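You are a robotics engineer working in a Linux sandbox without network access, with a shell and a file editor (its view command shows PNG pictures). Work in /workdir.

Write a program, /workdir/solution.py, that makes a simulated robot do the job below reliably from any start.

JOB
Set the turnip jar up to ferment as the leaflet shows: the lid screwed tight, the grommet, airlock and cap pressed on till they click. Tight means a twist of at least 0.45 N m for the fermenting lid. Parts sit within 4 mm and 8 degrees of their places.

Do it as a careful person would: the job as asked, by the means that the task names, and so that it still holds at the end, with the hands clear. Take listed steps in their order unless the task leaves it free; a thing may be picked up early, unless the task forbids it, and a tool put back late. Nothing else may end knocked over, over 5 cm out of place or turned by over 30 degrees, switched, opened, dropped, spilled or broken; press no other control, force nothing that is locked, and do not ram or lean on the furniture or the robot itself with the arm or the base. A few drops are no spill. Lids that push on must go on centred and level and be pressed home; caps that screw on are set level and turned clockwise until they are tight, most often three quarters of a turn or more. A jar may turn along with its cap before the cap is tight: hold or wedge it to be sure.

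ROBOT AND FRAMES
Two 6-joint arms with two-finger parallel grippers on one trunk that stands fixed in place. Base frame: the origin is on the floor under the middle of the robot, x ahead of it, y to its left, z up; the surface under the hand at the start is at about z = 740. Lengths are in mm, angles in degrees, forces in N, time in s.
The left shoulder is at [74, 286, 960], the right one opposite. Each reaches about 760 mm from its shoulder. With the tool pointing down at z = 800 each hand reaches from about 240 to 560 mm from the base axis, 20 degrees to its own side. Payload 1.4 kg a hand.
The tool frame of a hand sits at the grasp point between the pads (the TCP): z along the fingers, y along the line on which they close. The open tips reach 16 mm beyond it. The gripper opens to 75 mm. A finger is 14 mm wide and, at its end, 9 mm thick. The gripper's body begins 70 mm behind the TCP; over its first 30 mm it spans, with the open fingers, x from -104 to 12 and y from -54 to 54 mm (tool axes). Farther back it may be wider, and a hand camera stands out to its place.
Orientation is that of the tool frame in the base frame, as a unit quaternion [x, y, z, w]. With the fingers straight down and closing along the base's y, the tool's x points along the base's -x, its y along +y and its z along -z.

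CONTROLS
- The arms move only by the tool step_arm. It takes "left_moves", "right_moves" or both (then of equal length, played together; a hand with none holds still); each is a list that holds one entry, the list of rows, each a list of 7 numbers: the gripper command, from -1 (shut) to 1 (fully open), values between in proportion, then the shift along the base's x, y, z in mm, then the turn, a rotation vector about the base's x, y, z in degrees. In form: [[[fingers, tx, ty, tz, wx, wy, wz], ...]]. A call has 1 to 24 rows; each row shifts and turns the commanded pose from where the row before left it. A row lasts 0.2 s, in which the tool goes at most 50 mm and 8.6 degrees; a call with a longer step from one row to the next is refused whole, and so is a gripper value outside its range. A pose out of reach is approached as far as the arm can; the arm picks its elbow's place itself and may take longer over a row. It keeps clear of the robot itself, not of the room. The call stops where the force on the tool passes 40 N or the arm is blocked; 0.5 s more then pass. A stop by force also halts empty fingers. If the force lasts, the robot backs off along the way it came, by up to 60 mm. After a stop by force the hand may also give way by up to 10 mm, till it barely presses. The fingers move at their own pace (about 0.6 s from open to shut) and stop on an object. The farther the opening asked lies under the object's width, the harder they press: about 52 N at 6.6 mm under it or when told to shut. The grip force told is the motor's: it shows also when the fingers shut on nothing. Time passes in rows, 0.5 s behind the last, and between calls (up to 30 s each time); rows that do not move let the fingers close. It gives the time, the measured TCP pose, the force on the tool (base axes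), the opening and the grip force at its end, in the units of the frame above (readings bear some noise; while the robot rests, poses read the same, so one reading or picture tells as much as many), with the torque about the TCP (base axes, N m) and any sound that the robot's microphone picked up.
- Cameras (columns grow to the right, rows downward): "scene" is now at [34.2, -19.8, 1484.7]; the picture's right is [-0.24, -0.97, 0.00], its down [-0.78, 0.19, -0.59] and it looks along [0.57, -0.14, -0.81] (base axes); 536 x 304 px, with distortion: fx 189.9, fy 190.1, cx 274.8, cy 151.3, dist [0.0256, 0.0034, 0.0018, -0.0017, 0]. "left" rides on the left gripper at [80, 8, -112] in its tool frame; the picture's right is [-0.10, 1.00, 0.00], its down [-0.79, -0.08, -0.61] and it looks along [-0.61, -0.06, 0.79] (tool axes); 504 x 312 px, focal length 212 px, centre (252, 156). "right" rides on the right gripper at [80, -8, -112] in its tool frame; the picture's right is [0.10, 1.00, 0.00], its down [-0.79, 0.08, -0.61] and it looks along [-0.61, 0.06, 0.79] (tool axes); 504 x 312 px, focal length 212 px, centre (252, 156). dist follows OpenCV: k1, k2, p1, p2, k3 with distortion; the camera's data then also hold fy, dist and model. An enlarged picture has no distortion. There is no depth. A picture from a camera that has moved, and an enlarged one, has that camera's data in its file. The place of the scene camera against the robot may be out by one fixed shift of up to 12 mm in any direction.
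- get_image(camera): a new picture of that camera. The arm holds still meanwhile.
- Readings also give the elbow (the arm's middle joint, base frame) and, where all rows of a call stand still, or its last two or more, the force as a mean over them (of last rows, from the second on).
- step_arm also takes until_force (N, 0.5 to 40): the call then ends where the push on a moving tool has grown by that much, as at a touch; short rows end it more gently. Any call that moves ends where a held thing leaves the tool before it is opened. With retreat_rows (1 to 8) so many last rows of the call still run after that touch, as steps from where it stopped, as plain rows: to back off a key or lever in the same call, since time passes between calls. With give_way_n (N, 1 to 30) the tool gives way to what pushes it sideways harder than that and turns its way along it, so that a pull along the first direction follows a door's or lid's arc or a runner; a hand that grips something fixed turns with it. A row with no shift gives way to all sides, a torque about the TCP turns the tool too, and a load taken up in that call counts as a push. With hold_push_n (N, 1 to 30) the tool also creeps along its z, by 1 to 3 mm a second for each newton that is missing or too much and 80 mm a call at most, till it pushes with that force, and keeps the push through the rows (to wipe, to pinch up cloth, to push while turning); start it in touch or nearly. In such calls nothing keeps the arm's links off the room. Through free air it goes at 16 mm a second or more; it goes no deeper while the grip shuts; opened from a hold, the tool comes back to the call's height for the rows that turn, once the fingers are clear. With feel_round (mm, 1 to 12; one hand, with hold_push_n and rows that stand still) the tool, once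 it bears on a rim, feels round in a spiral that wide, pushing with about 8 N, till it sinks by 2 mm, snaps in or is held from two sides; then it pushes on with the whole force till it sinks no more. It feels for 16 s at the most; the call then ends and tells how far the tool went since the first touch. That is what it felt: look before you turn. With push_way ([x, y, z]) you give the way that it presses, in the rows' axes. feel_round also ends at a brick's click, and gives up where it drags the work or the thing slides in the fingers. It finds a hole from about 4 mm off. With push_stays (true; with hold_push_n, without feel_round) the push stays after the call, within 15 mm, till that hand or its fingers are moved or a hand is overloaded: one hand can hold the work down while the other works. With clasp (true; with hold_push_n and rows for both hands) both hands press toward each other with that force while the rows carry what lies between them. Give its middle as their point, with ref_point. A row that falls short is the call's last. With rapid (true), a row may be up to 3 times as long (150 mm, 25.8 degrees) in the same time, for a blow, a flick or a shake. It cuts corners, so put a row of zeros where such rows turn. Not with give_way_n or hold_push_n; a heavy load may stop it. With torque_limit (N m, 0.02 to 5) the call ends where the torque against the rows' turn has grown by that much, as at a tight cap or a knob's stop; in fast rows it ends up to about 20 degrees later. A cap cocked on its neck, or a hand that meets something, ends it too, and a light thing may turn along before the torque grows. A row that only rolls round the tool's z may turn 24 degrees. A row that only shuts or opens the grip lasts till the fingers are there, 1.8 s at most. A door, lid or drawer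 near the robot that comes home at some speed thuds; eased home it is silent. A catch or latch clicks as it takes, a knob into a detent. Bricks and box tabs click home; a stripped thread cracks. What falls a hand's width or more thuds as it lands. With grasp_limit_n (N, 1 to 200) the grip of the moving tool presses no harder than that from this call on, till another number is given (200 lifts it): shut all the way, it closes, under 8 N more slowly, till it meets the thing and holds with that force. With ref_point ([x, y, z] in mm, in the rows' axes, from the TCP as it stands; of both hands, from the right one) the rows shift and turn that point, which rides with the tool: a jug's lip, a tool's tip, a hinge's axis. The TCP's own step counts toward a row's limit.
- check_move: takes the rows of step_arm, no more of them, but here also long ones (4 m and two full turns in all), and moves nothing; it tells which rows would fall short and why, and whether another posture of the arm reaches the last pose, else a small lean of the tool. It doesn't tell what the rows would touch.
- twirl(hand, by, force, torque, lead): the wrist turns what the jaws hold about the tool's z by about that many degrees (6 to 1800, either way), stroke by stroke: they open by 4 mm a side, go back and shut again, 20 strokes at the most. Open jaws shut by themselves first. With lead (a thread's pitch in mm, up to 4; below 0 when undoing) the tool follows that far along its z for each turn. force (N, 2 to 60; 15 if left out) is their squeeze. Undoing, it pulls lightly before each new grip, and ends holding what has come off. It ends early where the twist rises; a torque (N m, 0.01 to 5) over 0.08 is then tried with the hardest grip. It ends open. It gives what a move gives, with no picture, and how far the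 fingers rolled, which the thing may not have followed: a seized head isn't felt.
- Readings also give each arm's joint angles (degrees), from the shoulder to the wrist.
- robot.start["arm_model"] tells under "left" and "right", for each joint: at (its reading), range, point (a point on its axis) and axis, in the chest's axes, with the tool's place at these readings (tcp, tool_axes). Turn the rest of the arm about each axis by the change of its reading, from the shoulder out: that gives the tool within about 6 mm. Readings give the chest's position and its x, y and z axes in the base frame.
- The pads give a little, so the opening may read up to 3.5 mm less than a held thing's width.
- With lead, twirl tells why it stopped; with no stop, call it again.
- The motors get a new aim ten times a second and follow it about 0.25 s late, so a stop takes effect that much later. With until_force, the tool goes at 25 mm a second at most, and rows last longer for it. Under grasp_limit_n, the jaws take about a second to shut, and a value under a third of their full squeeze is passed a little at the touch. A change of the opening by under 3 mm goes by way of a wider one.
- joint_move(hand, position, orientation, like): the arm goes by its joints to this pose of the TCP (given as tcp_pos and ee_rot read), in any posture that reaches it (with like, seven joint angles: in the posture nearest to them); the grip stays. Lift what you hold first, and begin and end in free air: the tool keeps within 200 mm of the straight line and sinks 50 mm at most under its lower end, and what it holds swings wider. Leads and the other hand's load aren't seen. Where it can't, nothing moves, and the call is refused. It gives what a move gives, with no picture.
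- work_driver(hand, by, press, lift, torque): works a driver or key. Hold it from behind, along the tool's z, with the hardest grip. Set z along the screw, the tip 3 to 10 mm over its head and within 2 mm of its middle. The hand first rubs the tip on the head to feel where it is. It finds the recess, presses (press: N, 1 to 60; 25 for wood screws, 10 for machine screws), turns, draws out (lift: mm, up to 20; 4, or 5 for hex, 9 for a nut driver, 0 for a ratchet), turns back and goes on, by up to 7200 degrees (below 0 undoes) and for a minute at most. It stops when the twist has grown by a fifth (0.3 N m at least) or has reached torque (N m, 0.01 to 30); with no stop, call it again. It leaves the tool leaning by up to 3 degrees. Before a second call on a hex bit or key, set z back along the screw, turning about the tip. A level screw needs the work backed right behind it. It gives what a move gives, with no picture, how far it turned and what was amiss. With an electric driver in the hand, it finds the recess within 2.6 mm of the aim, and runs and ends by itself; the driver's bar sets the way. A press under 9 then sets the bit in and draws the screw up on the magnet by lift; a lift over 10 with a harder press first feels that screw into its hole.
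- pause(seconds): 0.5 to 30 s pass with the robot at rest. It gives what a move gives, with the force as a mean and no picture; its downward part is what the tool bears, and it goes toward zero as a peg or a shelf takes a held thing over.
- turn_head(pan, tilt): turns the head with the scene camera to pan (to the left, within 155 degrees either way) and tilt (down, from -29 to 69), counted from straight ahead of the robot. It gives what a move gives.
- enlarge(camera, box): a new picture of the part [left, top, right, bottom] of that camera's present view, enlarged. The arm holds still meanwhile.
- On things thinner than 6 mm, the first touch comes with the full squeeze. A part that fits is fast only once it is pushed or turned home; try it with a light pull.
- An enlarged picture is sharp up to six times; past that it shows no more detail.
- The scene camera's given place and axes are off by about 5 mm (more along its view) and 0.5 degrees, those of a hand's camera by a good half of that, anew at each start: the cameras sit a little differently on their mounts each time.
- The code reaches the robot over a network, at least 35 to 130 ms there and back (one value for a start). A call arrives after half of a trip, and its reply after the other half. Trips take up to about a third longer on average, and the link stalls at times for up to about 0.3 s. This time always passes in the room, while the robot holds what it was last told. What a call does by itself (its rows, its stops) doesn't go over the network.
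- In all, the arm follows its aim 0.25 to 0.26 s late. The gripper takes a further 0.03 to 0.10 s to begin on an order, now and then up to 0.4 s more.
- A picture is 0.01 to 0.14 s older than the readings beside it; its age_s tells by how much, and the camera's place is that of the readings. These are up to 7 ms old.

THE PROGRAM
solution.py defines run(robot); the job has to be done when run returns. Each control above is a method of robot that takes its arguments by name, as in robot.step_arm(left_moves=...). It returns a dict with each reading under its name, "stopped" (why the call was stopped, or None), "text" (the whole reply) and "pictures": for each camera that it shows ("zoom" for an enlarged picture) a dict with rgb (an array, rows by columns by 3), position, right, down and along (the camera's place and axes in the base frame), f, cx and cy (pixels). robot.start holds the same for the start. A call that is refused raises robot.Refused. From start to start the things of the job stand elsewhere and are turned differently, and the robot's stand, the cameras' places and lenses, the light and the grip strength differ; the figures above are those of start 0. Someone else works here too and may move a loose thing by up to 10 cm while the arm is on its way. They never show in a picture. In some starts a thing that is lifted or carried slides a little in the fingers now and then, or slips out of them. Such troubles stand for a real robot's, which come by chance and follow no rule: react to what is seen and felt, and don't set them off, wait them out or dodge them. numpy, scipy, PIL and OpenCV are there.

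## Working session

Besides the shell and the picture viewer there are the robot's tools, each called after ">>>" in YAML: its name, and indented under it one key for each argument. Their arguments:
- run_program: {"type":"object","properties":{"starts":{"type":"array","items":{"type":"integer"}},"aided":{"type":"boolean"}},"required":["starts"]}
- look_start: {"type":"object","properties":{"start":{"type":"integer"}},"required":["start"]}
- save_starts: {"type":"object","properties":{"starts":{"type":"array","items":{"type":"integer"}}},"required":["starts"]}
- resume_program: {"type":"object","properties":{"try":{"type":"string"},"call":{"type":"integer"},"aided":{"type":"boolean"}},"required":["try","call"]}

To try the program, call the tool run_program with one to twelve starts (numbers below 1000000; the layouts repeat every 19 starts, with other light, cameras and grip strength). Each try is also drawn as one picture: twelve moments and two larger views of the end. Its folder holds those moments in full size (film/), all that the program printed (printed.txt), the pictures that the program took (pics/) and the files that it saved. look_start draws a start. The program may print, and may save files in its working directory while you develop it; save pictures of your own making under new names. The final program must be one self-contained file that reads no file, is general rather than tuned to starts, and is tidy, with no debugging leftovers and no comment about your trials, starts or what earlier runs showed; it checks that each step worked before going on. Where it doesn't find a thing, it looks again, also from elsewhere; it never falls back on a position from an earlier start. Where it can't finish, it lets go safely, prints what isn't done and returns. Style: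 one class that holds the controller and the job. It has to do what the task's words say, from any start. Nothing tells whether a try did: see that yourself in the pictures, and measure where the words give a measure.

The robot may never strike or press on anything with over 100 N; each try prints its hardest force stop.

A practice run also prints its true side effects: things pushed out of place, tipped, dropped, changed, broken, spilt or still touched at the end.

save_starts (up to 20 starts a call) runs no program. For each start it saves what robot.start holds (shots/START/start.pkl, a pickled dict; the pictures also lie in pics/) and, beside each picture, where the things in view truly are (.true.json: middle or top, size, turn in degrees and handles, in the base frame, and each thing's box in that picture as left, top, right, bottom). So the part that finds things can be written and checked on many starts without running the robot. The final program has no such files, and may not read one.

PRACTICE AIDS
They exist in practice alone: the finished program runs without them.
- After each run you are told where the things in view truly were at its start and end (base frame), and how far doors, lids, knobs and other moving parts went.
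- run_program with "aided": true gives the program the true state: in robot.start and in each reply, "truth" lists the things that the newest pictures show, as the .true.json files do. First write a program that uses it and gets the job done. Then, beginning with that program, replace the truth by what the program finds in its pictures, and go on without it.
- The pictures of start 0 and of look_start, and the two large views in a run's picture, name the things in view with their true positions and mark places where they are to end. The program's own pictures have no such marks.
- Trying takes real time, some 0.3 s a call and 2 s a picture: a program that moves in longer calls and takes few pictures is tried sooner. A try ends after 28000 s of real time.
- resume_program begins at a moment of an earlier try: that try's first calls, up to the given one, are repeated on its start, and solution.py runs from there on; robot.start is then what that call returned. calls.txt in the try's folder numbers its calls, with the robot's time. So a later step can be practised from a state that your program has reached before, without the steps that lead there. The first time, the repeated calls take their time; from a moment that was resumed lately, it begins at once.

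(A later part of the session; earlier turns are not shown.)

```bash
cd /workdir && cat src/40_arm.py && cat src/95_dev.py
```

```text
# ---------------------------------------------------------------- the arms

SIDES = {'left': 1, 'right': -1}
OTHER = {'left': 'right', 'right': 'left'}
JOINT_LOW = np.array([-148.0, -88.0, 2.0, -88.0, 2.0, -118.0])
JOINT_HIGH = np.array([173.0, 118.0, 175.0, 88.0, 178.0, 118.0])
STIFFNESS = np.array([74.0, 74.0, 74.0, 9.4, 9.4, 9.4])
FRICTION = np.array([0.4, 1.5, 1.15, 1.05, 0.75, 0.8])
SHAKE = np.array([1, 1, -1, 1, 1, 1])
FINGERS_DOWN = np.diag([-1.0, 1.0, -1.0])
PAD = np.array([1.0, 0.0, 9.0])
TIP = 6.5

# A camera's error: six joint offsets (degrees), a shift of its base (mm) and a twist of its mount (degrees).
NO_ERROR = np.zeros(12)
HAND_ERROR = np.array([0.7, 0.7, 0.9, 3.0, 2.0, 2.0, 5.0, 5.0, 5.0, 0.35, 0.35, 0.35])
SCENE_ERROR = np.array([1.0, 1.0, 1.0, 1.0, 1.0, 1.0, 9.0, 9.0, 9.0, 0.6, 0.6, 0.6])


def about(k, degrees):
    """Rotation matrices about the k-th coordinate axis."""
    a, i, j = np.radians(degrees), (k + 1) % 3, (k + 2) % 3
    matrix = np.zeros(np.shape(a) + (3, 3))
    matrix[..., k, k] = 1
    matrix[..., i, i] = matrix[..., j, j] = np.cos(a)
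    matrix[..., j, i], matrix[..., i, j] = np.sin(a), -np.sin(a)
    return matrix


def tool(heading, tilt):
    """Axes of a tool that leans outward from straight down, with its camera underneath."""
    return about(2, heading) @ about(1, -np.asarray(tilt)) @ FINGERS_DOWN


def forward(hand, joints, error=NO_ERROR):
    """Where the elbow, the wrist and the tool are at these joint readings."""
    side, q = SIDES[hand], np.moveaxis(np.asarray(joints) + error[:6], -1, 0)
    yaw = about(2, -side * q[0])
    elbow = error[6:9] + [60, 300 * side, 960] + yaw @ [20, 0, 0] + yaw @ about(1, q[1]) @ [0, 0, 264]
    wrist = elbow + yaw @ about(1, q[1] + q[2] - 90) @ [245, 0, 60]
    pitch = yaw @ about(1, q[1] + q[2] + q[3] - 180)
    axes = pitch @ about(0, side * (q[4] - 90)) @ about(2, side * q[5]) @ FINGERS_DOWN
    return Data(elbow=elbow, wrist=wrist, at=wrist + pitch @ [0, 0, -74] + axes @ [44, 0, 166.3],
                axes=axes @ turn(error[9:]))


def inverse(hand, at, axes, error=NO_ERROR):
    """Joint readings that put the tool there; not a number where it is too far."""
    side, axes = SIDES[hand], axes @ turn(-error[9:])
    x, y, z = np.moveaxis(at - axes @ [44, 0, 166.3] - error[6:9] - [60, 300 * side, 960], -1, 0)
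    yaw = np.degrees(np.arctan2(y, x))
    rest = about(2, -yaw) @ axes @ FINGERS_DOWN
    pitch = np.degrees(np.arctan2(rest[..., 0, 2], rest[..., 2, 2]))
    roll = -np.degrees(np.arcsin(np.clip(rest[..., 1, 2], -1, 1)))
    rest = about(0, -roll) @ about(1, -pitch) @ rest
    spin = np.degrees(np.arctan2(rest[..., 1, 0], rest[..., 0, 0]))
    out, up = np.hypot(x, y) - 20 + 74 * np.sin(np.radians(pitch)), z + 74 * np.cos(np.radians(pitch))
    upper, fore, span = 264.0, np.hypot(245, 60), np.hypot(out, up)
    with np.errstate(invalid='ignore'):
        shoulder = 90 - np.degrees(np.arctan2(up, out) + np.arccos((upper**2 + span**2 - fore**2) / (2 * upper * span)))
        elbow = 180 + np.degrees(np.arctan2(60, 245) - np.arccos((upper**2 + fore**2 - span**2) / (2 * upper * fore)))
    joints = [-side * yaw, shoulder, elbow, wrap(pitch - shoulder - elbow + 180), 90 + side * roll, side * spin]
    return np.stack(joints, -1) - error[:6]


def strain(joints):
    """How awkward a posture is: near a joint's end, twisted or stretched. Infinite where it can't be held."""
    room = np.minimum(joints - JOINT_LOW, JOINT_HIGH - joints).min(-1)
    cost = 2 * ramp(room, 18, 4) ** 2 + 3 * ramp(joints[..., 2], 60, 24) ** 2
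    cost = cost + 0.5 * ((joints[..., 4] - 90) / 45) ** 2 + 0.4 * (joints[..., 5] / 70) ** 2
    return np.where((room > 4) & (joints[..., 2] > 24), cost, np.inf)


def lean_on(hand, joints, error, point, force, torque=(0, 0, 0)):
    """By how much the soft joints must be told to go on, so that a point of the tool pushes and twists so."""
    here, moved = forward(hand, joints, error), forward(hand, joints + 0.01 * np.eye(6), error)
    shifts = moved.at + moved.axes @ point - here.at - here.axes @ point
    work = shifts / 1000 @ force + np.radians(turn_of(moved.axes @ here.axes.T)) @ torque
    return np.degrees(work / np.radians(0.01) / STIFFNESS)


def hand_balls(gap):
    """Balls (x, y, z, radius) that cover a hand, in its tool frame: four for the tips, then the fingers, then the rest."""
    finger = [(3, 3, 11, 4), (-2, 3, 11, 4), (2, 4, -3, 6), (-14, 3, -4, 5), (0, 7, -22, 8), (-24, 6, -23, 7),
              (-5, 13, -45, 13), (-36, 11, -47, 12), (-5, 14, -64, 15), (-45, 13, -66, 14), (-85, 12, -70, 13)]
    balls = [(x, side * (gap / 2 + y), z, radius) for x, y, z, radius in finger for side in (-1, 1)]
    balls += [(x, y, -84, 19) for x in (-86, -46, -6) for y in (-38, 0, 38)]
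    balls += [(-44, 0, z, 40) for z in (-122, -166, -205, -240)]
    return np.array(balls + [(82, 0, -114, 22), (50, 0, -128, 10), (20, 0, -140, 10)], float)


def block(at, half, axes=np.eye(3)):
    """An obstacle: a box with three half sizes, or a cylinder with its radius and half height."""
    return Data(at=np.array(at, float), half=np.array(half, float), axes=axes)


def blocks_of(name, at):
    """Cylinders that cover a part."""
    section, cuts = SHAPES[name].section, {'follower': [-20.0], 'lid': [2.0], 'jar': [54.0]}.get(name, [])
    heights = [section[:, 1].min(), *cuts, section[:, 1].max()]
    return [block(at.at + at.axis * (low + high) / 2, (section[section[:, 1] >= low, 0].max(), (high - low) / 2),
                  frame(at.axis)) for low, high in zip(heights, heights[1:])]


def arm_blocks(place):
    """Boxes that cover a hand, and a cylinder that covers its forearm."""
    boxes = (((-20, 0, -28), (32, 45, 42)), ((-45, 0, -85), (59, 58, 18)), ((-44, 0, -170), (42, 42, 80)),
             ((55, 0, -122), (50, 22, 24)))
    forearm = block((place.wrist + place.elbow) / 2, (42, 135), frame(place.elbow - place.wrist))
    return [block(place.at + place.axes @ middle, half, place.axes) for middle, half in boxes] + [forearm]


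def handle_block(jar, heading):
    return block(jar.at + 72 * level(heading) - 8 * UP, (25, 10, 39), about(2, heading))


def distance_to(blocks, points):
    least = np.full(points.shape[:-1], 500.0, np.float32)
    flat = points.reshape(-1, 3)
    low, high = flat.min(0), flat.max(0)
    for each in blocks:
        if norm(each.at - np.clip(each.at, low, high)) < norm(each.half) + 90:
            local = abs(np.float32(points - each.at) @ np.float32(each.axes))
            sizes = [local[..., 0], local[..., 1]] if len(each.half) == 3 else [np.hypot(local[..., 0], local[..., 1])]
            beyond = [size - half for size, half in zip([*sizes, local[..., 2]], np.float32(each.half))]
            outside = np.sqrt(sum(np.maximum(part, 0) ** 2 for part in beyond))
            least = np.minimum(least, outside + np.minimum(np.maximum.reduce(beyond), 0))
    return least


def clearances(place, balls, blocks):
    """For each posture, the room around each ball of the hand and, last, around the forearm."""
    points = place.at[:, None] + balls[:, :3] @ np.swapaxes(place.axes, 1, 2)
    forearm = [place.wrist + share * (place.elbow - place.wrist) for share in (0.2, 0.45, 0.7)]
    room = distance_to(blocks, np.concatenate([points, np.stack(forearm, 1)], 1))
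    return room - np.append(balls[:, 3], [38, 38, 38])


def adjust(cameras, sightings):
    """Find the cameras' errors, and the things' places, that agree best with all that was seen."""
    things = list({id(seen.thing): seen.thing for seen in sightings}.values())
    index = {id(thing): 12 * len(cameras) + 3 * k for k, thing in enumerate(things)}
    for _ in range(5):
        normal = np.zeros((12 * len(cameras) + 3 * len(things),) * 2)
        moment = np.zeros(len(normal))

        def add(columns, rows, miss, soft=np.inf):
            weight = 1 / (1 + miss @ miss / soft ** 2)
            normal[np.ix_(columns, columns)] += weight * rows.T @ rows
            moment[columns] -= weight * rows.T @ miss

        for k, (name, camera) in enumerate(cameras.items()):
            own, mine = np.arange(12) + 12 * k, [seen for seen in sightings if seen.camera == name]
            errors = camera.error + np.vstack([np.zeros(12), 0.01 * np.eye(12)])
            sizes = np.array([expected_error(name, camera, error) for error in errors])
            add(own, (sizes[1:] - sizes[0]).T / 0.01, sizes[0])
            if not mine:
                continue
            places = [camera_base(name, camera, np.array([seen.joints for seen in mine]), error) for error in errors]
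            at = np.array([p.at + (p.axes @ np.array([s.at for s in mine])[..., None])[..., 0] for p in places])
            axis = np.array([(p.axes @ np.array([s.axis for s in mine])[..., None])[..., :2, 0] for p in places])
            for i, seen in enumerate(mine):
                rows = seen.weights @ np.hstack([(at[1:, i] - at[0, i]).T / 0.01, -np.eye(3)])
                add(np.append(own, index[id(seen.thing)] + np.arange(3)), rows,
                    seen.weights @ (at[0, i] - seen.thing.at), 4.0)
                add(own, seen.upright * (axis[1:, i] - axis[0, i]).T / 0.01, seen.upright * axis[0, i], 3.0)
        for thing in things:
            add([index[id(thing)] + 2], np.eye(1) / thing.doubt, (thing.at[2:] - thing.height) / thing.doubt, 4.0)
        step = np.linalg.solve(normal + 1e-4 * np.eye(len(normal)), moment)
        for k, camera in enumerate(cameras.values()):
            camera.error = camera.error + step[12 * k:12 * k + 12]
        for thing in things:
            thing.at = thing.at + step[index[id(thing)]:index[id(thing)] + 3]


def camera_base(name, camera, joints, error):
    """The frame that a camera rides on: the tool of a hand, or the head."""
    if name in SIDES:
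        return forward(name, joints, error)
    return Data(at=camera.home + error[6:9], axes=turn(error[9:]))


def expected_error(name, camera, error):
    """An error in units of its usual size. A hand is about where it reads in its posture at the start."""
    if name not in SIDES:
        return error / SCENE_ERROR
    off = forward(name, camera.home, error).at - forward(name, camera.home).at
    return np.concatenate([error[:6], off, error[9:]]) / HAND_ERROR


# ---------------------------------------------------------------- how the parts are handled

ORDER = ['follower', 'weight', 'weight', 'gasket', 'lid', 'grommet', 'cup', 'bell', 'cap']


def handling(width, levels, meet, lean, stop=0.0, press=0.0, aside=0.0):
    """How a part is gripped and put on.

    The pads close on a width, aside from the axis, at one of these levels over the part's foot (the
    first is the one for fitting it). The part meets the jar so far above its seat, and is let go at
    stop above it or pressed home with a force. Let go with no more than this lean, it lands upright.
    """
    return Data(width=width, levels=levels, meet=meet, lean=lean, stop=stop, press=press, aside=aside)


CLICK = 28.0
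TIGHT = 0.9
PARTS = {
    'follower': handling(12.0, (37.0, 28.0), meet=52.0, lean=45.0, press=1.0),
    'weight': handling(54.0, (7.5,), meet=45.0, lean=45.0, stop=30.0),
    'gasket': handling(10.0, (7.5,), meet=7.5, lean=65.0, press=4.0, aside=40.0),
    'lid': handling(52.0, (29.0,), meet=16.0, lean=45.0, stop=6.0, press=4.0),
    'grommet': handling(26.0, (18.5, 14.0), meet=11.0, lean=12.0, press=CLICK),
    'cup': handling(36.0, (40.0,), meet=19.0, lean=0.0, press=CLICK),
    'bell': handling(21.0, (30.0, 17.0), meet=40.0, lean=15.0, stop=19.0),
    'cap': handling(42.0, (7.5,), meet=12.0, lean=45.0, press=CLICK),
}
TILTS = np.arange(-180.0, 180.0, 5.0)
HEADINGS = np.arange(-180.0, 180.0, 10.0)


def holds(name):
    """The ways to hold a part: the level of the pads over its middle, and their offset from its axis."""
    part = PARTS[name]
    return [(level - SHAPES[name].height / 2, side * part.aside)
            for level in part.levels for side in ((-1, 1) if part.aside else (0,))]


def grip_on(at, hold, heading, tilt):
    """Place and axes of the tool that holds a part so; heading and tilt count from the part's axis."""
    axes = frame(at.axis) @ tool(heading, tilt)
    return at.at + hold[0] * at.axis + hold[1] * axes[..., 1] - axes @ PAD, axes


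def rise_over(name, at, hold):
    """How far the hand must rise from a grip for the finger tips to clear the part."""
    return ring_points(name, at)[:, 2].max() - (at.at + hold[0] * at.axis)[2] + TIP + 9


# ================================================================ DEV HARNESS (not in final)
import pickle, time, traceback, zlib, base64
np.set_printoptions(precision=1, suppress=True, linewidth=200)
LOG, VIEWS = [], []
DEV = Data(bot=None, truth={}, n=0, t0=time.process_time(), fits=[], last=None, save=True)
def short(t): return t['name'].split()[0] if 'board' in t['name'] else t['name'].split()[-1]
def true_of(name, at):
    c = [t for t in (DEV.bot.now.get('truth') or []) if short(t) == name]
    if not c: return None
    t = min(c, key=lambda t: norm(at - t['centre']))
    return Data(at=np.array(t['centre']) + (21.5 * level(t['yaw']) if name == 'jar' else 0), tilt=t['tilt'], yaw=t['yaw'])
def say(*a): print(f"[{DEV.n} {DEV.bot.now.get('time_s', 0):.0f}s]", *a)
def versus(name, at):
    t = true_of(name, at.at)
    return f'{at.at} T{angle(at.axis, UP):.1f}' + (f' err {at.at - t.at} trueT{t.tilt} yaw{t.yaw}' if t else '')
def wrap_method(name, after, before=None):
    old = getattr(Fermenter, name, None)
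    if old is None: return
    def new(self, *a, **k):
        if before: before(self, *a, **k)
        try:
            r = old(self, *a, **k)
        except RuntimeError as e:
            if not getattr(e, 'told', 0):
                e.told = 1; say('RAISE', name, e, sc()); overlay('fail')
            raise
        after(self, r, *a, **k); return r
    setattr(Fermenter, name, new)
def a_call(self, r, control, **k):
    DEV.n += 1
    slim = dict(r, pictures={c: {a: b for a, b in p.items() if a != 'rgb'} for c, p in r.get('pictures', {}).items()})
    LOG.append((control, k, slim))
    if r.get('stopped') and not k.keys() & {'torque_limit', 'until_force'}: say('STOPPED', r['stopped'])
    for line in r['text'].splitlines():
        if any(w in line.lower() for w in ('sound', 'heard', 'click', 'thud', 'crack')): say('SOUND', line[:200])
wrap_method('call', a_call)
def a_look(self, v, name, *a, **k):
    v.n = DEV.n
    VIEWS.append(dict(n=DEV.n, camera=name, eye=v.eye, axes=v.axes, colour=self.cameras[name].colour, hidden=zlib.compress(np.uint8(v.hidden).tobytes()), fits=[]))
wrap_method('look', a_look)
_fit = fit
def fit(names, start, views, others=(), *a, **k):
    r = _fit(names, start, views, others, *a, **k); DEV.last = (names, r, views[0], others)
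    if VIEWS and getattr(views[0], 'n', -1) == VIEWS[-1]['n']:
        VIEWS[-1]['fits'].append((names, pose(start.at, start.axis), [(n, pose(o.at, o.axis)) for n, o in others], a, r))
    return r
def sc(): return 'sc%.2f seen%.2f' % (DEV.last[1].score, DEV.last[1].seen) if DEV.last else ''
def dbg(*a): print('   ', *a)
def lid_truth(self):
    t = self.now.get('truth') or []
    return [(x['centre'], x['tilt'], x['yaw']) for x in t if 'ing lid' in x['name']], [x['yaw'] for x in t if 'turnip' in x['name']]
def overlay(kind): pass
def checkpoint(self, *a):
    if DEV.save:
        state = {k: v for k, v in vars(self).items() if k not in ('robot', 'now')}
        pickle.dump(state, open(f'state_{DEV.n:03d}.pkl', 'wb'))
        say('--- step', len(self.fitted), ORDER[len(self.fitted)] if len(self.fitted) < 9 else 'end', 'cpu%.0f' % (time.process_time() - DEV.t0))
wrap_method('step', lambda s, r: None, checkpoint)
wrap_method('survey', lambda s, r: say('survey', [t.name[:3] + ('' if t.axis[2] > .9 else '_T%.0f' % angle(t.axis, UP)) for t in s.things], 'jar', s.jar.at, s.handle, 'sc%.2f' % s.dev.score if hasattr(s, 'dev') else ''))
wrap_method('calibrate', lambda s, r, h: say('calib', h, s.cameras[h].error[:9], s.cameras[h].shift, s.arms[h].friction * 10, len(s.sightings)))
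wrap_method('inspect', lambda s, r, h, t, **k: say('inspect', t.name, sc(), versus(t.name, r) if r else None))
wrap_method('check_load', lambda s, r, h: say('load', sc(), 'gap', s.now[h + '_finger_gap'], s.arms[h].load.at, 'phi%.1f' % heading_of(-s.arms[h].load.axis[[2, 0]]), versus(s.arms[h].load.name, s.load_pose(h))))
wrap_method('check_seat', lambda s, r, h, *a: say('seat', sc(), DEV.last[0], versus(DEV.last[0] if isinstance(DEV.last[0], str) else DEV.last[0][0], DEV.last[1])))
wrap_method('sight_jar', lambda s, r, h: say('sight', sc(), DEV.last[0], versus(DEV.last[0], DEV.last[1])))
def hd(axes): return heading_of(-axes[:, 0] + axes[:, 2])
def a_pick(s, t, r): say('pick', t.name, r.hand, np.array(r.hold), r.tilt, 'hd%.0f->%.0f' % (hd(r.axes), hd(r.axes_there)), 'cost%.1f' % r.cost, (r.stopover.at, r.stopover.axis) if r.stopover else '')
wrap_method('pick', lambda *a: None, a_pick)
RESUME = None
def run(robot):
    DEV.bot = Fermenter(robot)
    if RESUME:
        DEV.n = RESUME[0]
        vars(DEV.bot).update(pickle.loads(zlib.decompress(base64.b64decode(RESUME[1]))))
        for h in SIDES:
            b = DEV.bot; b.play(h, b.tremble(h, b.arms[h].aim[None])); off = b.joints(h) - b.arms[h].aim
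            if abs(off).max() > 1: say('RESYNC', h, off)
            b.arms[h].aim = b.joints(h)
    try:
        globals().get('experiment', Fermenter.work)(DEV.bot)
    except Exception:
        print(traceback.format_exc()[-900:])
    finally:
        say('END cpu%.0f' % (time.process_time() - DEV.t0))
        pickle.dump(dict(log=LOG, views=VIEWS, first=RESUME[0] if RESUME else 0), open('log.pkl', 'wb'))
```

```bash
cd /workdir && sed -n 1,470p src/50_job.py
```

```text
# ---------------------------------------------------------------- the controller and the job

class Fermenter:
    """Sets the turnip jar up to ferment. A step that goes wrong raises RuntimeError and is tried again."""

    def __init__(self, robot):
        self.robot, self.now = robot, dict(robot.start)
        self.arms = {hand: Data(aim=self.joints(hand), gap=75.0, friction=FRICTION, load=None, parked=True)
                     for hand in SIDES}
        self.cameras = {name: Data(error=NO_ERROR, shift=np.zeros(3), colour=None, lens=None,
                                   home=self.joints(name) if name in SIDES else None) for name in (*SIDES, 'scene')}
        self.sightings, self.things, self.fitted = [], [], []
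        self.jar = self.handle = self.leaflet = self.edge = self.rack = None
        self.boards, self.ready, self.snug, self.tight = [], False, False, False

    # ------------------------------------------------------------ readings and motion

    def call(self, control, **arguments):
        reply = getattr(self.robot, control)(**arguments)
        self.now.update(reply)
        return reply

    def reading(self, hand):
        return np.array(self.now[hand + '_tcp_pos']), Rotation.from_quat(self.now[hand + '_ee_rot']).as_matrix()

    def joints(self, hand):
        """The joint angles, reckoned from the tool's reading, which is finer than their own."""
        read = np.array(self.now[hand + '_joint angles'])[[0, 1, 3, 4, 5, 6]]
        reckoned = inverse(hand, *self.reading(hand))
        return reckoned if abs(reckoned - read).max() < 1 else read

    def tool(self, hand):
        """Where the tool truly is."""
        return forward(hand, self.joints(hand), self.cameras[hand].error)

    def solve(self, hand, at, axes):
        joints = inverse(hand, at, axes, self.cameras[hand].error)
        if not ((joints > JOINT_LOW + 1) & (joints < JOINT_HIGH - 1)).all():
            raise RuntimeError(f'the {hand} arm does not reach there')
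        return joints

    def play(self, hand, path, gaps=None, **options):
        """Tell an arm these joint angles, one to a row. Returns what the robot said."""
        arm, rows, said = self.arms[hand], [], ''
        places = forward(hand, np.vstack([arm.aim, path]))
        shifts = np.diff(places.at, axis=0)
        turns = turn_of(places.axes[1:] @ np.swapaxes(places.axes[:-1], 1, 2))
        for shift, turned, gap in zip(shifts, turns, [arm.gap] * len(path) if gaps is None else gaps):
            count = int(max(norm(shift) / 49, norm(turned) / 8.4)) + 1
            rows += [[float(x) for x in (gap / 37.5 - 1, *shift / count, *turned / count)]] * count
            arm.gap = gap
        for first in range(0, len(rows), 24):
            reply = self.call('step_arm', **{hand + '_moves': [rows[first:first + 24]]}, **options)
            said += reply['text']
            if reply['stopped']:
                arm.aim = self.joints(hand)
                if not options:
                    raise RuntimeError(f"the {hand} arm stopped: {reply['stopped']}")
                return said
        arm.aim = np.array(path[-1])
        return said

    def sweep(self, hand, corners, pace=1.0):
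        """Move through these postures, starting and ending softly."""
        corners = np.vstack([self.arms[hand].aim, corners])
        steps = np.diff(corners, axis=0)
        ways = np.linalg.norm(np.diff(forward(hand, corners).at, axis=0), axis=1)
        rows = np.maximum.reduce([ways / 28, abs(steps).max(1) / 5, abs(steps[:, 1:4].sum(1)) / 5]) / pace + 1e-3
        marks = np.append(0, np.cumsum(rows))
        count = int(np.ceil(marks[-1])) + 2
        speeds = np.minimum(np.minimum(np.arange(count), np.arange(count)[::-1]) + 1, 3)
        times = np.cumsum(speeds) / speeds.sum() * marks[-1]
        self.play(hand, np.array([np.interp(times, marks, joint) for joint in corners.T]).T)

    def friction(self, hand, joints):
        """Half the band (degrees) in which each joint sticks; it is wider the farther the arm reaches."""
        reach = np.hypot(*(forward(hand, joints).at[:2] - [60, 300 * SIDES[hand]]))
        return self.arms[hand].friction * (1 + np.array([0, 0.0016, 0.0006, 0.0006, 0, 0]) * (reach - 480))

    def tremble(self, hand, path, fading=8, strength=1.3):
        """A path with a tremor on it that keeps the joints from sticking, and that fades out at its end."""
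        path = np.vstack([path, np.repeat(path[-1:], fading + 1, axis=0)])
        sizes = np.concatenate([np.full(len(path) - fading - 1, strength), np.linspace(strength, 0.7, fading), [0]])
        wave = np.where((np.arange(len(path)) + 1) // 2 % 2, -1.0, 1.0) * sizes
        return path + np.outer(wave, SHAKE * self.friction(hand, path[-1]))

    def line(self, hand, at, axes, step):
        """Postures along the straight line from the tool's aim to a pose."""
        here = forward(hand, self.arms[hand].aim, self.cameras[hand].error)
        turned = turn_of(axes @ here.axes.T)
        count = int(max(norm(at - here.at), 3 * norm(turned)) / step) + 1
        shares = np.arange(1, count + 1) / count
        return self.solve(hand, here.at + np.outer(shares, at - here.at),
                          np.array([turn(share * turned) @ here.axes for share in shares]))

    def ease(self, hand, at, axes, step=3.5, within=np.inf, free=True):
        """Bring the tool to a pose exactly. In free air the aim is then tied to where the arm came to rest."""
        for _ in range(3):
            self.play(hand, self.tremble(hand, self.line(hand, at, axes, step)))
            if free:
                self.arms[hand].aim = self.joints(hand)
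            miss = self.tool(hand).at - at
            if norm(miss * [1, 1, 0.5]) < within:
                break
        return miss

    def shift(self, hand, by, pace=1.0):
        """Move the tool straight, by as much of this shift as the arm can."""
        here = forward(hand, self.arms[hand].aim, self.cameras[hand].error)
        path = inverse(hand, here.at + np.outer(np.arange(1, 9) / 8, by), here.axes, self.cameras[hand].error)
        reached = ((path > JOINT_LOW + 1) & (path < JOINT_HIGH - 1)).all(1) & (path[:, 2] > 18)
        if reached[0]:
            self.sweep(hand, path[np.cumprod(reached) > 0], pace)

    def open(self, hand, gap):
        arm = self.arms[hand]
        if abs(arm.gap - min(gap, 75)) > 0.5:
            self.play(hand, [arm.aim] * 3, [min(gap, 75)] * 3)
        arm.load = None

    def shut(self, hand, width):
        """Close the fingers gently on something of this width, then with their whole force."""
        arm = self.arms[hand]
        gaps = [*np.arange(arm.gap - 6, max(width - 4, 1), -6), 0, 0, 0]
        self.play(hand, [arm.aim] * len(gaps), gaps)
        if not width - 5 < self.now[hand + '_finger_gap'] < width + 3:
            raise RuntimeError(f"the fingers shut to {self.now[hand + '_finger_gap']} mm, not on {width:.0f}")

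    # ------------------------------------------------------------ keeping clear

    def ground(self, points):
        """Height of the table, a board or the gasket's rack under these points."""
        height = np.full(np.shape(points)[:-1], TABLE)
        for board in self.boards:
            height[(abs((points - board.at) @ board.axes)[..., :2] < [130, 120]).all(-1)] = TABLE + BOARD
        if self.rack is not None:
            height[np.linalg.norm((points - self.rack)[..., :2], axis=-1) < 47] = TABLE + 2 * BOARD
        return height

    def furniture(self):
        """All that stands still: the robot's stand, the table, the boards and the leaflet."""
        found = [block((0, 0, 565), (165, 700, 300)), block((500, -760, 900), (700, 130, 600))]
        found.append(block(((self.edge or 200) + 500, 0, TABLE - 50), (500, 900, 50)))
        found += [block(board.at, (130, 120, BOARD), board.axes) for board in self.boards]
        if self.boards:
            grey = self.boards[1]
            found += [block(grey.at + grey.axes @ [*spot, BOARD], size) for spot, *size in PEGS]
        if self.rack is not None:
            found.append(block([*self.rack[:2], TABLE + BOARD], (47, BOARD)))
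        if self.leaflet is not None:
            sheet = self.leaflet.axes @ about(1, LEAFLET_LEAN)
            found.append(block(self.leaflet.at + sheet @ [25, 0, 150], (30, 215, 160), sheet))
        return found

    def obstacles(self, hand, *but):
        """What an arm must keep clear of, but for these things."""
        found = self.furniture() + [block((100, -440 * SIDES[hand], 1200), (240, 195, 340))]
        if not self.arms[OTHER[hand]].parked:
            found += arm_blocks(self.tool(OTHER[hand]))
        for thing in self.things + self.fitted[3:] + [self.jar]:
            if thing is not None and all(thing is not other for other in but):
                found += blocks_of(thing.name, thing)
        if self.handle is not None and all(other != 'handle' for other in but if isinstance(other, str)):
            found.append(handle_block(self.jar, self.handle))
        return found

    def room(self, hand, postures):
        """For each posture, the least room around the arm and what it holds."""
        arm = self.arms[hand]
        balls = hand_balls(max(arm.gap, self.now[hand + '_finger_gap']))
        if arm.load:
            rings = ring_points(arm.load.name, arm.load)[::2]
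            balls = np.vstack([balls, np.column_stack([rings, np.ones(len(rings))])])
        return clearances(forward(hand, postures, self.cameras[hand].error), balls, self.obstacles(hand)).min(1)

    def travel(self, hand, goal):
        """Go to a posture by the shortest way that keeps well clear of everything."""
        error, start = self.cameras[hand].error, self.arms[hand].aim
        ends = forward(hand, np.array([start, goal]), error)
        if abs(goal - start).max() < 0.5:
            return

        def detours(k):
            inward = -unit((ends.at[k] - [60, 300 * SIDES[hand], 0]) * [1, 1, 0])
            ways = [up * UP + back * inward for up in (40, 90, 150, 220) for back in (0, 60, 130)]
            postures = inverse(hand, ends.at[k] + ways, ends.axes[k], error)
            return [[]] + [[posture] for posture in postures[np.isfinite(strain(postures))]]

        def shortfall(route):
            postures = np.vstack([np.linspace(a, b, int(abs(b - a).max() / 1.5) + 2) for a, b in zip(route, route[1:])])
            room, at = self.room(hand, postures), forward(hand, postures, error).at
            near_ends = [room[k] - 1 + 0.2 * np.linalg.norm(at - at[k], axis=1) for k in (0, -1)]
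            return (np.minimum(np.minimum(*near_ends), 24) - room).max()

        high = [[], *([inverse(hand, [60, 300 * SIDES[hand], 1080] + 330 * level(heading), tool(heading, 35))]
                      for heading in SIDES[hand] * np.array([-45, -15, 15]))]
        routes = [np.array([start, *a, *b, *c, goal]) for a, b, c in itertools.product(detours(0), high, detours(1))]
        routes.sort(key=lambda route: np.linalg.norm(np.diff(route, axis=0) * [1, 1, 0.7, 0.5, 0.4, 0.3], axis=1).sum())
        tried = []
        for route in routes[:30] + routes[30::4]:
            tried.append((shortfall(route), route))
            if tried[-1][0] <= 0:
                break
        lack, route = min(tried, key=lambda pair: pair[0])
        if lack > 10:
            raise RuntimeError(f'no clear way for the {hand} arm')
        self.arms[hand].parked = False
        self.sweep(hand, route[1:], 0.8 if self.arms[hand].load else 1.1)

    def park(self, hand):
        side = SIDES[hand]
        self.travel(hand, inverse(hand, np.array([290, 375 * side, 1100]), tool(12 * side, 35)))
        self.arms[hand].parked = True

    # ------------------------------------------------------------ looking

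    def base_of(self, name):
        camera = self.cameras[name]
        return camera_base(name, camera, self.joints(name) if name in SIDES else None, camera.error)

    def snap(self, name, points=None):
        """A picture, enlarged around these points if any, with its camera given in the frame that it rides on."""
        camera = self.cameras[name]
        if points is None:
            picture = dict(self.call('get_image', camera=name)['pictures'][name])
        else:
            base, size = self.base_of(name), camera.lens.size
            pixels = project(camera.lens, (points - base.at) @ base.axes).clip(0, size)
            half = size * np.clip((np.ptp(pixels, axis=0) / size).max(), 1 / 6, 1) / 2
            middle = np.clip((pixels.min(0) + pixels.max(0)) / 2, half, size - half)
            box = [float(x) for x in (*(middle - half), *(middle + half))]
            picture = dict(self.call('enlarge', camera=name, box=box)['pictures']['zoom'])
        if camera.home is None:
            camera.home = np.array(picture['position'], float)
        at, axes = self.reading(name) if name in SIDES else (camera.home, np.eye(3))
        picture['position'] = (picture['position'] - at) @ axes + camera.shift
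        for key in ('right', 'down', 'along'):
            picture[key] = picture[key] @ axes
        if points is None:
            camera.colour = table_colour_in(picture['rgb']) if camera.colour is None else camera.colour
            camera.lens = lens_of(picture)
        return picture

    def look(self, name, points=None):
        """A view of the room, with the fingers masked."""
        view, base = make_view(self.snap(name, points), self.cameras[name].colour), self.base_of(name)
        if name in SIDES:
            hide_hand(view, self.now[name + '_finger_gap'])
        view.eye, view.axes = base.at + base.axes @ view.eye, view.axes @ base.axes.T
        return view

    def shows(self, name, points):
        """The share of these points that lie in a camera's field, clear of its fingers."""
        lens, base = self.cameras[name].lens, self.base_of(name)
        lens = Data(**vars(lens), hidden=np.zeros(lens.size[::-1], np.float32))
        hide_hand(lens, self.now[name + '_finger_gap'])
        return in_sight(lens, project(lens, (points - base.at) @ base.axes)).mean()

    def others(self, but=None):
        """Names and poses of what may hide a thing."""
        found = [(thing.name, thing) for thing in self.things + self.fitted if thing is not but]
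        if self.jar is not None and but is not self.jar:
            found.append(stacked(['jar', 'turnips'], self.jar)[1])
        for hand, arm in self.arms.items():
            if arm.load and arm.load is not but:
                found.append((arm.load.name, self.load_pose(hand)))
        return found

    def new_thing(self, name, seen):
        """A thing at rest, with the height that its middle should have and the doubt about that."""
        tilt, height = min(rest_poses(name), key=lambda rest: abs(rest[0] - angle(seen.axis, UP)))
        rim = ring_points(name, seen, 5.0)
        under = self.ground(rim[rim[:, 2] < rim[:, 2].min() + 0.3 * height + 2])
        flat = np.ptp(under) < 1 and abs(tilt - angle(seen.axis, UP)) < 9
        thing = Data(name=name, at=seen.at, axis=seen.axis, height=under.mean() + height, doubt=0.7 if flat else 5.0,
                     upright=flat and tilt == 0, close=False)
        if name == 'jar':
            thing.height, thing.doubt, thing.upright = TABLE + height, 0.7, True
        return thing

    def note(self, name, view, seen, thing):
        """Keep a sighting, to tell the camera's error from."""
        base, far = self.base_of(name), norm(seen.at - view.eye)
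        across = 0.5 + 0.0015 * far if name in SIDES else 1.5
        along = far * (0.006 + 0.2 / SHAPES[thing.name].radius * far / 200 if name in SIDES else 0.2)
        lean = np.hypot(np.sqrt(np.trace(seen.spread[3:, 3:])), np.radians(0.6))
        self.sightings.append(Data(
            camera=name, joints=self.joints(name) if name in SIDES else np.zeros(6), thing=thing,
            at=(seen.at - base.at) @ base.axes, axis=seen.axis @ base.axes,
            weights=frame(seen.at - view.eye).T / np.array([[across], [across], [along]]),
            upright=(name in SIDES and thing.upright) / lean))

    def survey(self):
        """Look over the table with the scene camera, and bring the map of it up to date."""
        for hand in SIDES:
            self.park(hand)
        areas = [(x, y, 150, 200) for x in (560, 310) for y in (0, 370, -370)] + [(790, y, 130, 330) for y in (290, -290)]
        base, pictures = self.base_of('scene'), []
        for x, y, deep, wide in areas:
            picture = self.snap('scene', np.array([(x + a, y + b, TABLE) for a in (-deep, deep) for b in (-wide, wide)]))
            picture['position'] = base.at + picture['position']
            pictures.append(dict(picture, **{key: base.axes @ picture[key] for key in ('right', 'down', 'along')}))
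        top = top_view(pictures, self.cameras['scene'].colour)
        self.leaflet, self.edge = find_leaflet(top), table_edge(top)
        self.boards = [find_board(top, white) for white in (True, False)]
        self.rack = self.boards[0].at + self.boards[0].axes @ [55, -55, 0]
        allowed = allowed_ground(top, self.leaflet, self.edge)
        self.survey_jar(top, allowed)
        for name, at in stacked(['jar', 'turnips'], self.jar)[1:] + [(part.name, part) for part in self.fitted]:
            fill(top, allowed, ring_points(name, at, 2.0), 0.0)
        for name in PARTS:
            self.survey_parts(name, top, allowed)

    def survey_jar(self, top, allowed):
        """Find the jar: where it was, if it is still there, or else by the colour of the turnips."""
        if self.jar is not None:
            seen = fit(['jar', 'turnips'], self.jar, [top], self.others(self.jar), 3.0, 1.0, (5.0, 5.0, 3.0))
            self.dev = seen
            if seen.score > 0.45 and norm((seen.at - self.jar.at)[:2]) < 12:
                heading, plain = find_handle(top, seen)
                self.handle = heading if plain > 0.02 else self.handle
                return
        found = [find_jar(top, pose(spot + (SEATS['jar'] - SEATS['turnips']) * UP), 30.0)
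                 for spot in patches('turnips', top, allowed)[:4]]
        found = [fit(['jar', 'turnips'], seen, [top], (), 2.0, 1.0, 1.0) for seen in found]
        seen = max(found, key=lambda each: each.evidence, default=None)
        if seen is None or seen.score < 0.4:
            raise RuntimeError('the jar is not to be seen')
        self.dev = seen
        self.jar = self.jar or seen
        self.move_jar((seen.at - self.jar.at) * [1, 1, 0])
        self.note('scene', top, seen, self.jar)
        self.handle = find_handle(top, seen)[0]

    def move_jar(self, by):
        for part in self.fitted:
            part.at = part.at + by
        self.jar = self.new_thing('jar', pose(self.jar.at + by))

    def survey_parts(self, name, top, allowed):
        """Find the loose parts of one kind. One that is not seen is taken to be hidden where it was."""
        known = [thing for thing in self.things if thing.name == name]
        wanted = ORDER[len(self.fitted):].count(name)
        still = []
        for thing in known:
            seen = fit(name, thing, [top], self.others(thing), 4.0, 5.0, 5.0)
            if seen.evidence > 0.1 and norm(seen.at - thing.at) < 8:
                still.append(thing)
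        if len(still) < wanted:
            for seen in find_part(name, top, allowed, self.ground, [stacked(['jar', 'turnips'], self.jar)[1]]):
                if len(still) < wanted and all(norm(seen.at - thing.at) > 20 for thing in still):
                    still.append(self.new_thing(name, seen))
                    self.note('scene', top, seen, still[-1])
        still += [thing for thing in known if all(norm(thing.at - other.at) > 20 for other in still)]
        self.things = [thing for thing in self.things if thing.name != name] + still[:wanted]

    def calibrate(self, hand):
        """Learn the arm's friction, where its camera sits, and how far it is from its readings."""
        side, camera, arm = SIDES[hand], self.cameras[hand], self.arms[hand]
        bands = []
        for k, (at, heading, tilt) in enumerate((((400, 320, 980), 0, 15), ((450, 170, 1010), -35, 40))):
            posture = inverse(hand, np.array(at) * [1, side, 1], tool(side * heading, tilt))
            self.travel(hand, posture)
            if k == 0:
                self.find_mount(hand)
            rests = []
            for way in (1, -1):
                self.play(hand, posture + np.outer([1.5, 3, 3.5, 2.7, 1.8, 0.9, 0], way * SHAKE))
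                rests.append(self.joints(hand))
            bands.append((rests[0] - rests[1]) * SHAKE / 2 / self.friction(hand, posture))
            self.sight_things(hand, 45.0 if k == 0 else 15.0)
        arm.friction = FRICTION * np.clip((sum(bands) + 1) / 3, 0.7, 1.4)

    def find_mount(self, hand):
        camera, views, gaps = self.cameras[hand], [], []
        self.snap(hand)
        for gap in (0, 75):
            self.open(hand, gap)
            here = self.tool(hand)
            corners = np.array([(0, y, z) for y in (-55, 55) for z in (25, -40)])
            views.append(make_view(self.snap(hand, here.at + corners @ here.axes.T), camera.colour))
            gaps.append(self.now[hand + '_finger_gap'])
        shift, agreeing = camera_shift(views, gaps)
        if agreeing > 50:
            camera.shift = camera.shift + shift
        self.snap(hand)

    def sight_things(self, hand, reach):
        """Look at the things that are in view, the plainest first, and adjust the cameras by each."""
        plain = ['gasket', 'follower', 'cap', 'weight', 'jar', 'lid', 'cup', 'grommet', 'bell']
        for thing in sorted(self.things + [self.jar], key=lambda thing: plain.index(thing.name)):
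            if norm(thing.at - self.tool(hand).at) > 450 or self.shows(hand, ring_points(thing.name, thing)) < 0.85:
                continue
            view = self.look(hand, around(thing.name, thing, reach + 8))
            if thing is self.jar:
                seen = find_jar(view, thing, reach, 0.15 * reach, 30.0)
            else:
                guess = search(thing.name, thing, view, reach + 5)[0]
                seen = fit(thing.name, guess, [view], self.others(thing), 0.1 * reach + 4, 12.0, 30.0)
            if seen.score > 0.5 and seen.seen > 0.6:
                self.note(hand, view, seen, thing)
                adjust(self.cameras, self.sightings)
                reach = max(0.6 * reach, 12.0)

    def inspect(self, hand, thing, anew=True):
        """A close look at a loose part. Returns it as it truly lies, or nothing if it is not there."""
        name, others = thing.name, self.others(thing)
        view = self.look(hand, around(name, thing, 18.0 if anew else 6.0))
        guesses = [search(name, thing, view, 20.0)[0] if anew else thing]
        if anew:
            guesses += resting_guesses(name, view.eye, guesses[0].at, float(self.ground(thing.at)))
        seen = best_fit(name, guesses, view, others, 5.0 if anew else 3.0, 6.0)
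        seen = fit(name, seen, [view], others, 1.5, 10.0, 10.0)
        if seen.score < 0.45 or seen.seen < 0.3:
            return None
        if norm(seen.at - thing.at) > 8 or angle(seen.axis, thing.axis) > 25:
            moved = self.new_thing(name, seen)
            self.things[[other is thing for other in self.things].index(True)] = moved
            thing = moved
        if anew:
            self.note(hand, view, seen, thing)
            adjust(self.cameras, self.sightings)
            base, last = self.base_of(hand), self.sightings[-1]
            seen = pose(base.at + base.axes @ last.at, base.axes @ last.axis)
        thing.at, thing.axis, thing.close = seen.at, seen.axis, True
        if thing.doubt < 1 and abs(thing.at[2] - thing.height) < 4:
            sight = thing.at - view.eye
            thing.at = thing.at + 0.6 * sight * (thing.height - thing.at[2]) / min(sight[2], -60)
        if thing.upright and angle(thing.axis, UP) < 4:
            thing.axis = UP
        return thing

    def load_pose(self, hand):
        here, load = self.tool(hand), self.arms[hand].load
        return pose(here.at + here.axes @ load.at, here.axes @ load.axis)

    def check_load(self, hand):
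        """See how the part now sits in the fingers."""
        load, here, guess = self.arms[hand].load, self.tool(hand), self.load_pose(hand)
        if self.now[hand + '_finger_gap'] < PARTS[load.name].width - 6:
            raise RuntimeError(f'the {load.name} has slipped out')
        view = self.look(hand, around(load.name, guess, 6.0))
        play = here.axes @ np.diag(np.square([4.0, 1.0, 4.0])) @ here.axes.T
        seen = fit(load.name, guess, [view], (), 3.0, 8.0, play)
        if seen.score < 0.55:
            pad = here.at + here.axes @ PAD
            for pivot in (turn(degrees * here.axes[:, 1]) for degrees in (0, -15, 15, -35, 35)):
                start = search(load.name, pose(pad + pivot @ (guess.at - pad), pivot @ guess.axis), view, 10.0)[0]
                seen = max(seen, fit(load.name, start, [view], (), 4.0, 10.0, play), key=lambda found: found.evidence)
        if seen.score < 0.4:
            raise RuntimeError(f'the {load.name} is not to be seen in the fingers')
        load.at, load.axis = (seen.at - here.at) @ here.axes, seen.axis @ here.axes

    # ------------------------------------------------------------ planning grips

    def grips(self, name, at, but=None, fitting=False):
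        """Cost of each way to hold a part at a pose (by hand, hold and tilt), and the best heading for it."""
        part, ways = PARTS[name], holds(name)
        costs = np.full((2, len(ways), len(TILTS), len(HEADINGS)), np.inf)
        tilts, headings = np.meshgrid(TILTS, HEADINGS, indexing='ij')
        for (h, hand), (k, hold) in itertools.product(enumerate(SIDES), enumerate(ways)):
            if fitting and hold[0] != ways[0][0]:
                continue
            error = self.cameras[hand].error
            place, axes = grip_on(at, hold, headings, tilts)
            usable = (axes[..., 2, 2] < (0.05 if fitting else -0.25)) & (abs(axes[..., 2, 1]) < 0.4)
            place, axes = place[usable], axes[usable]
            if not len(place):
```

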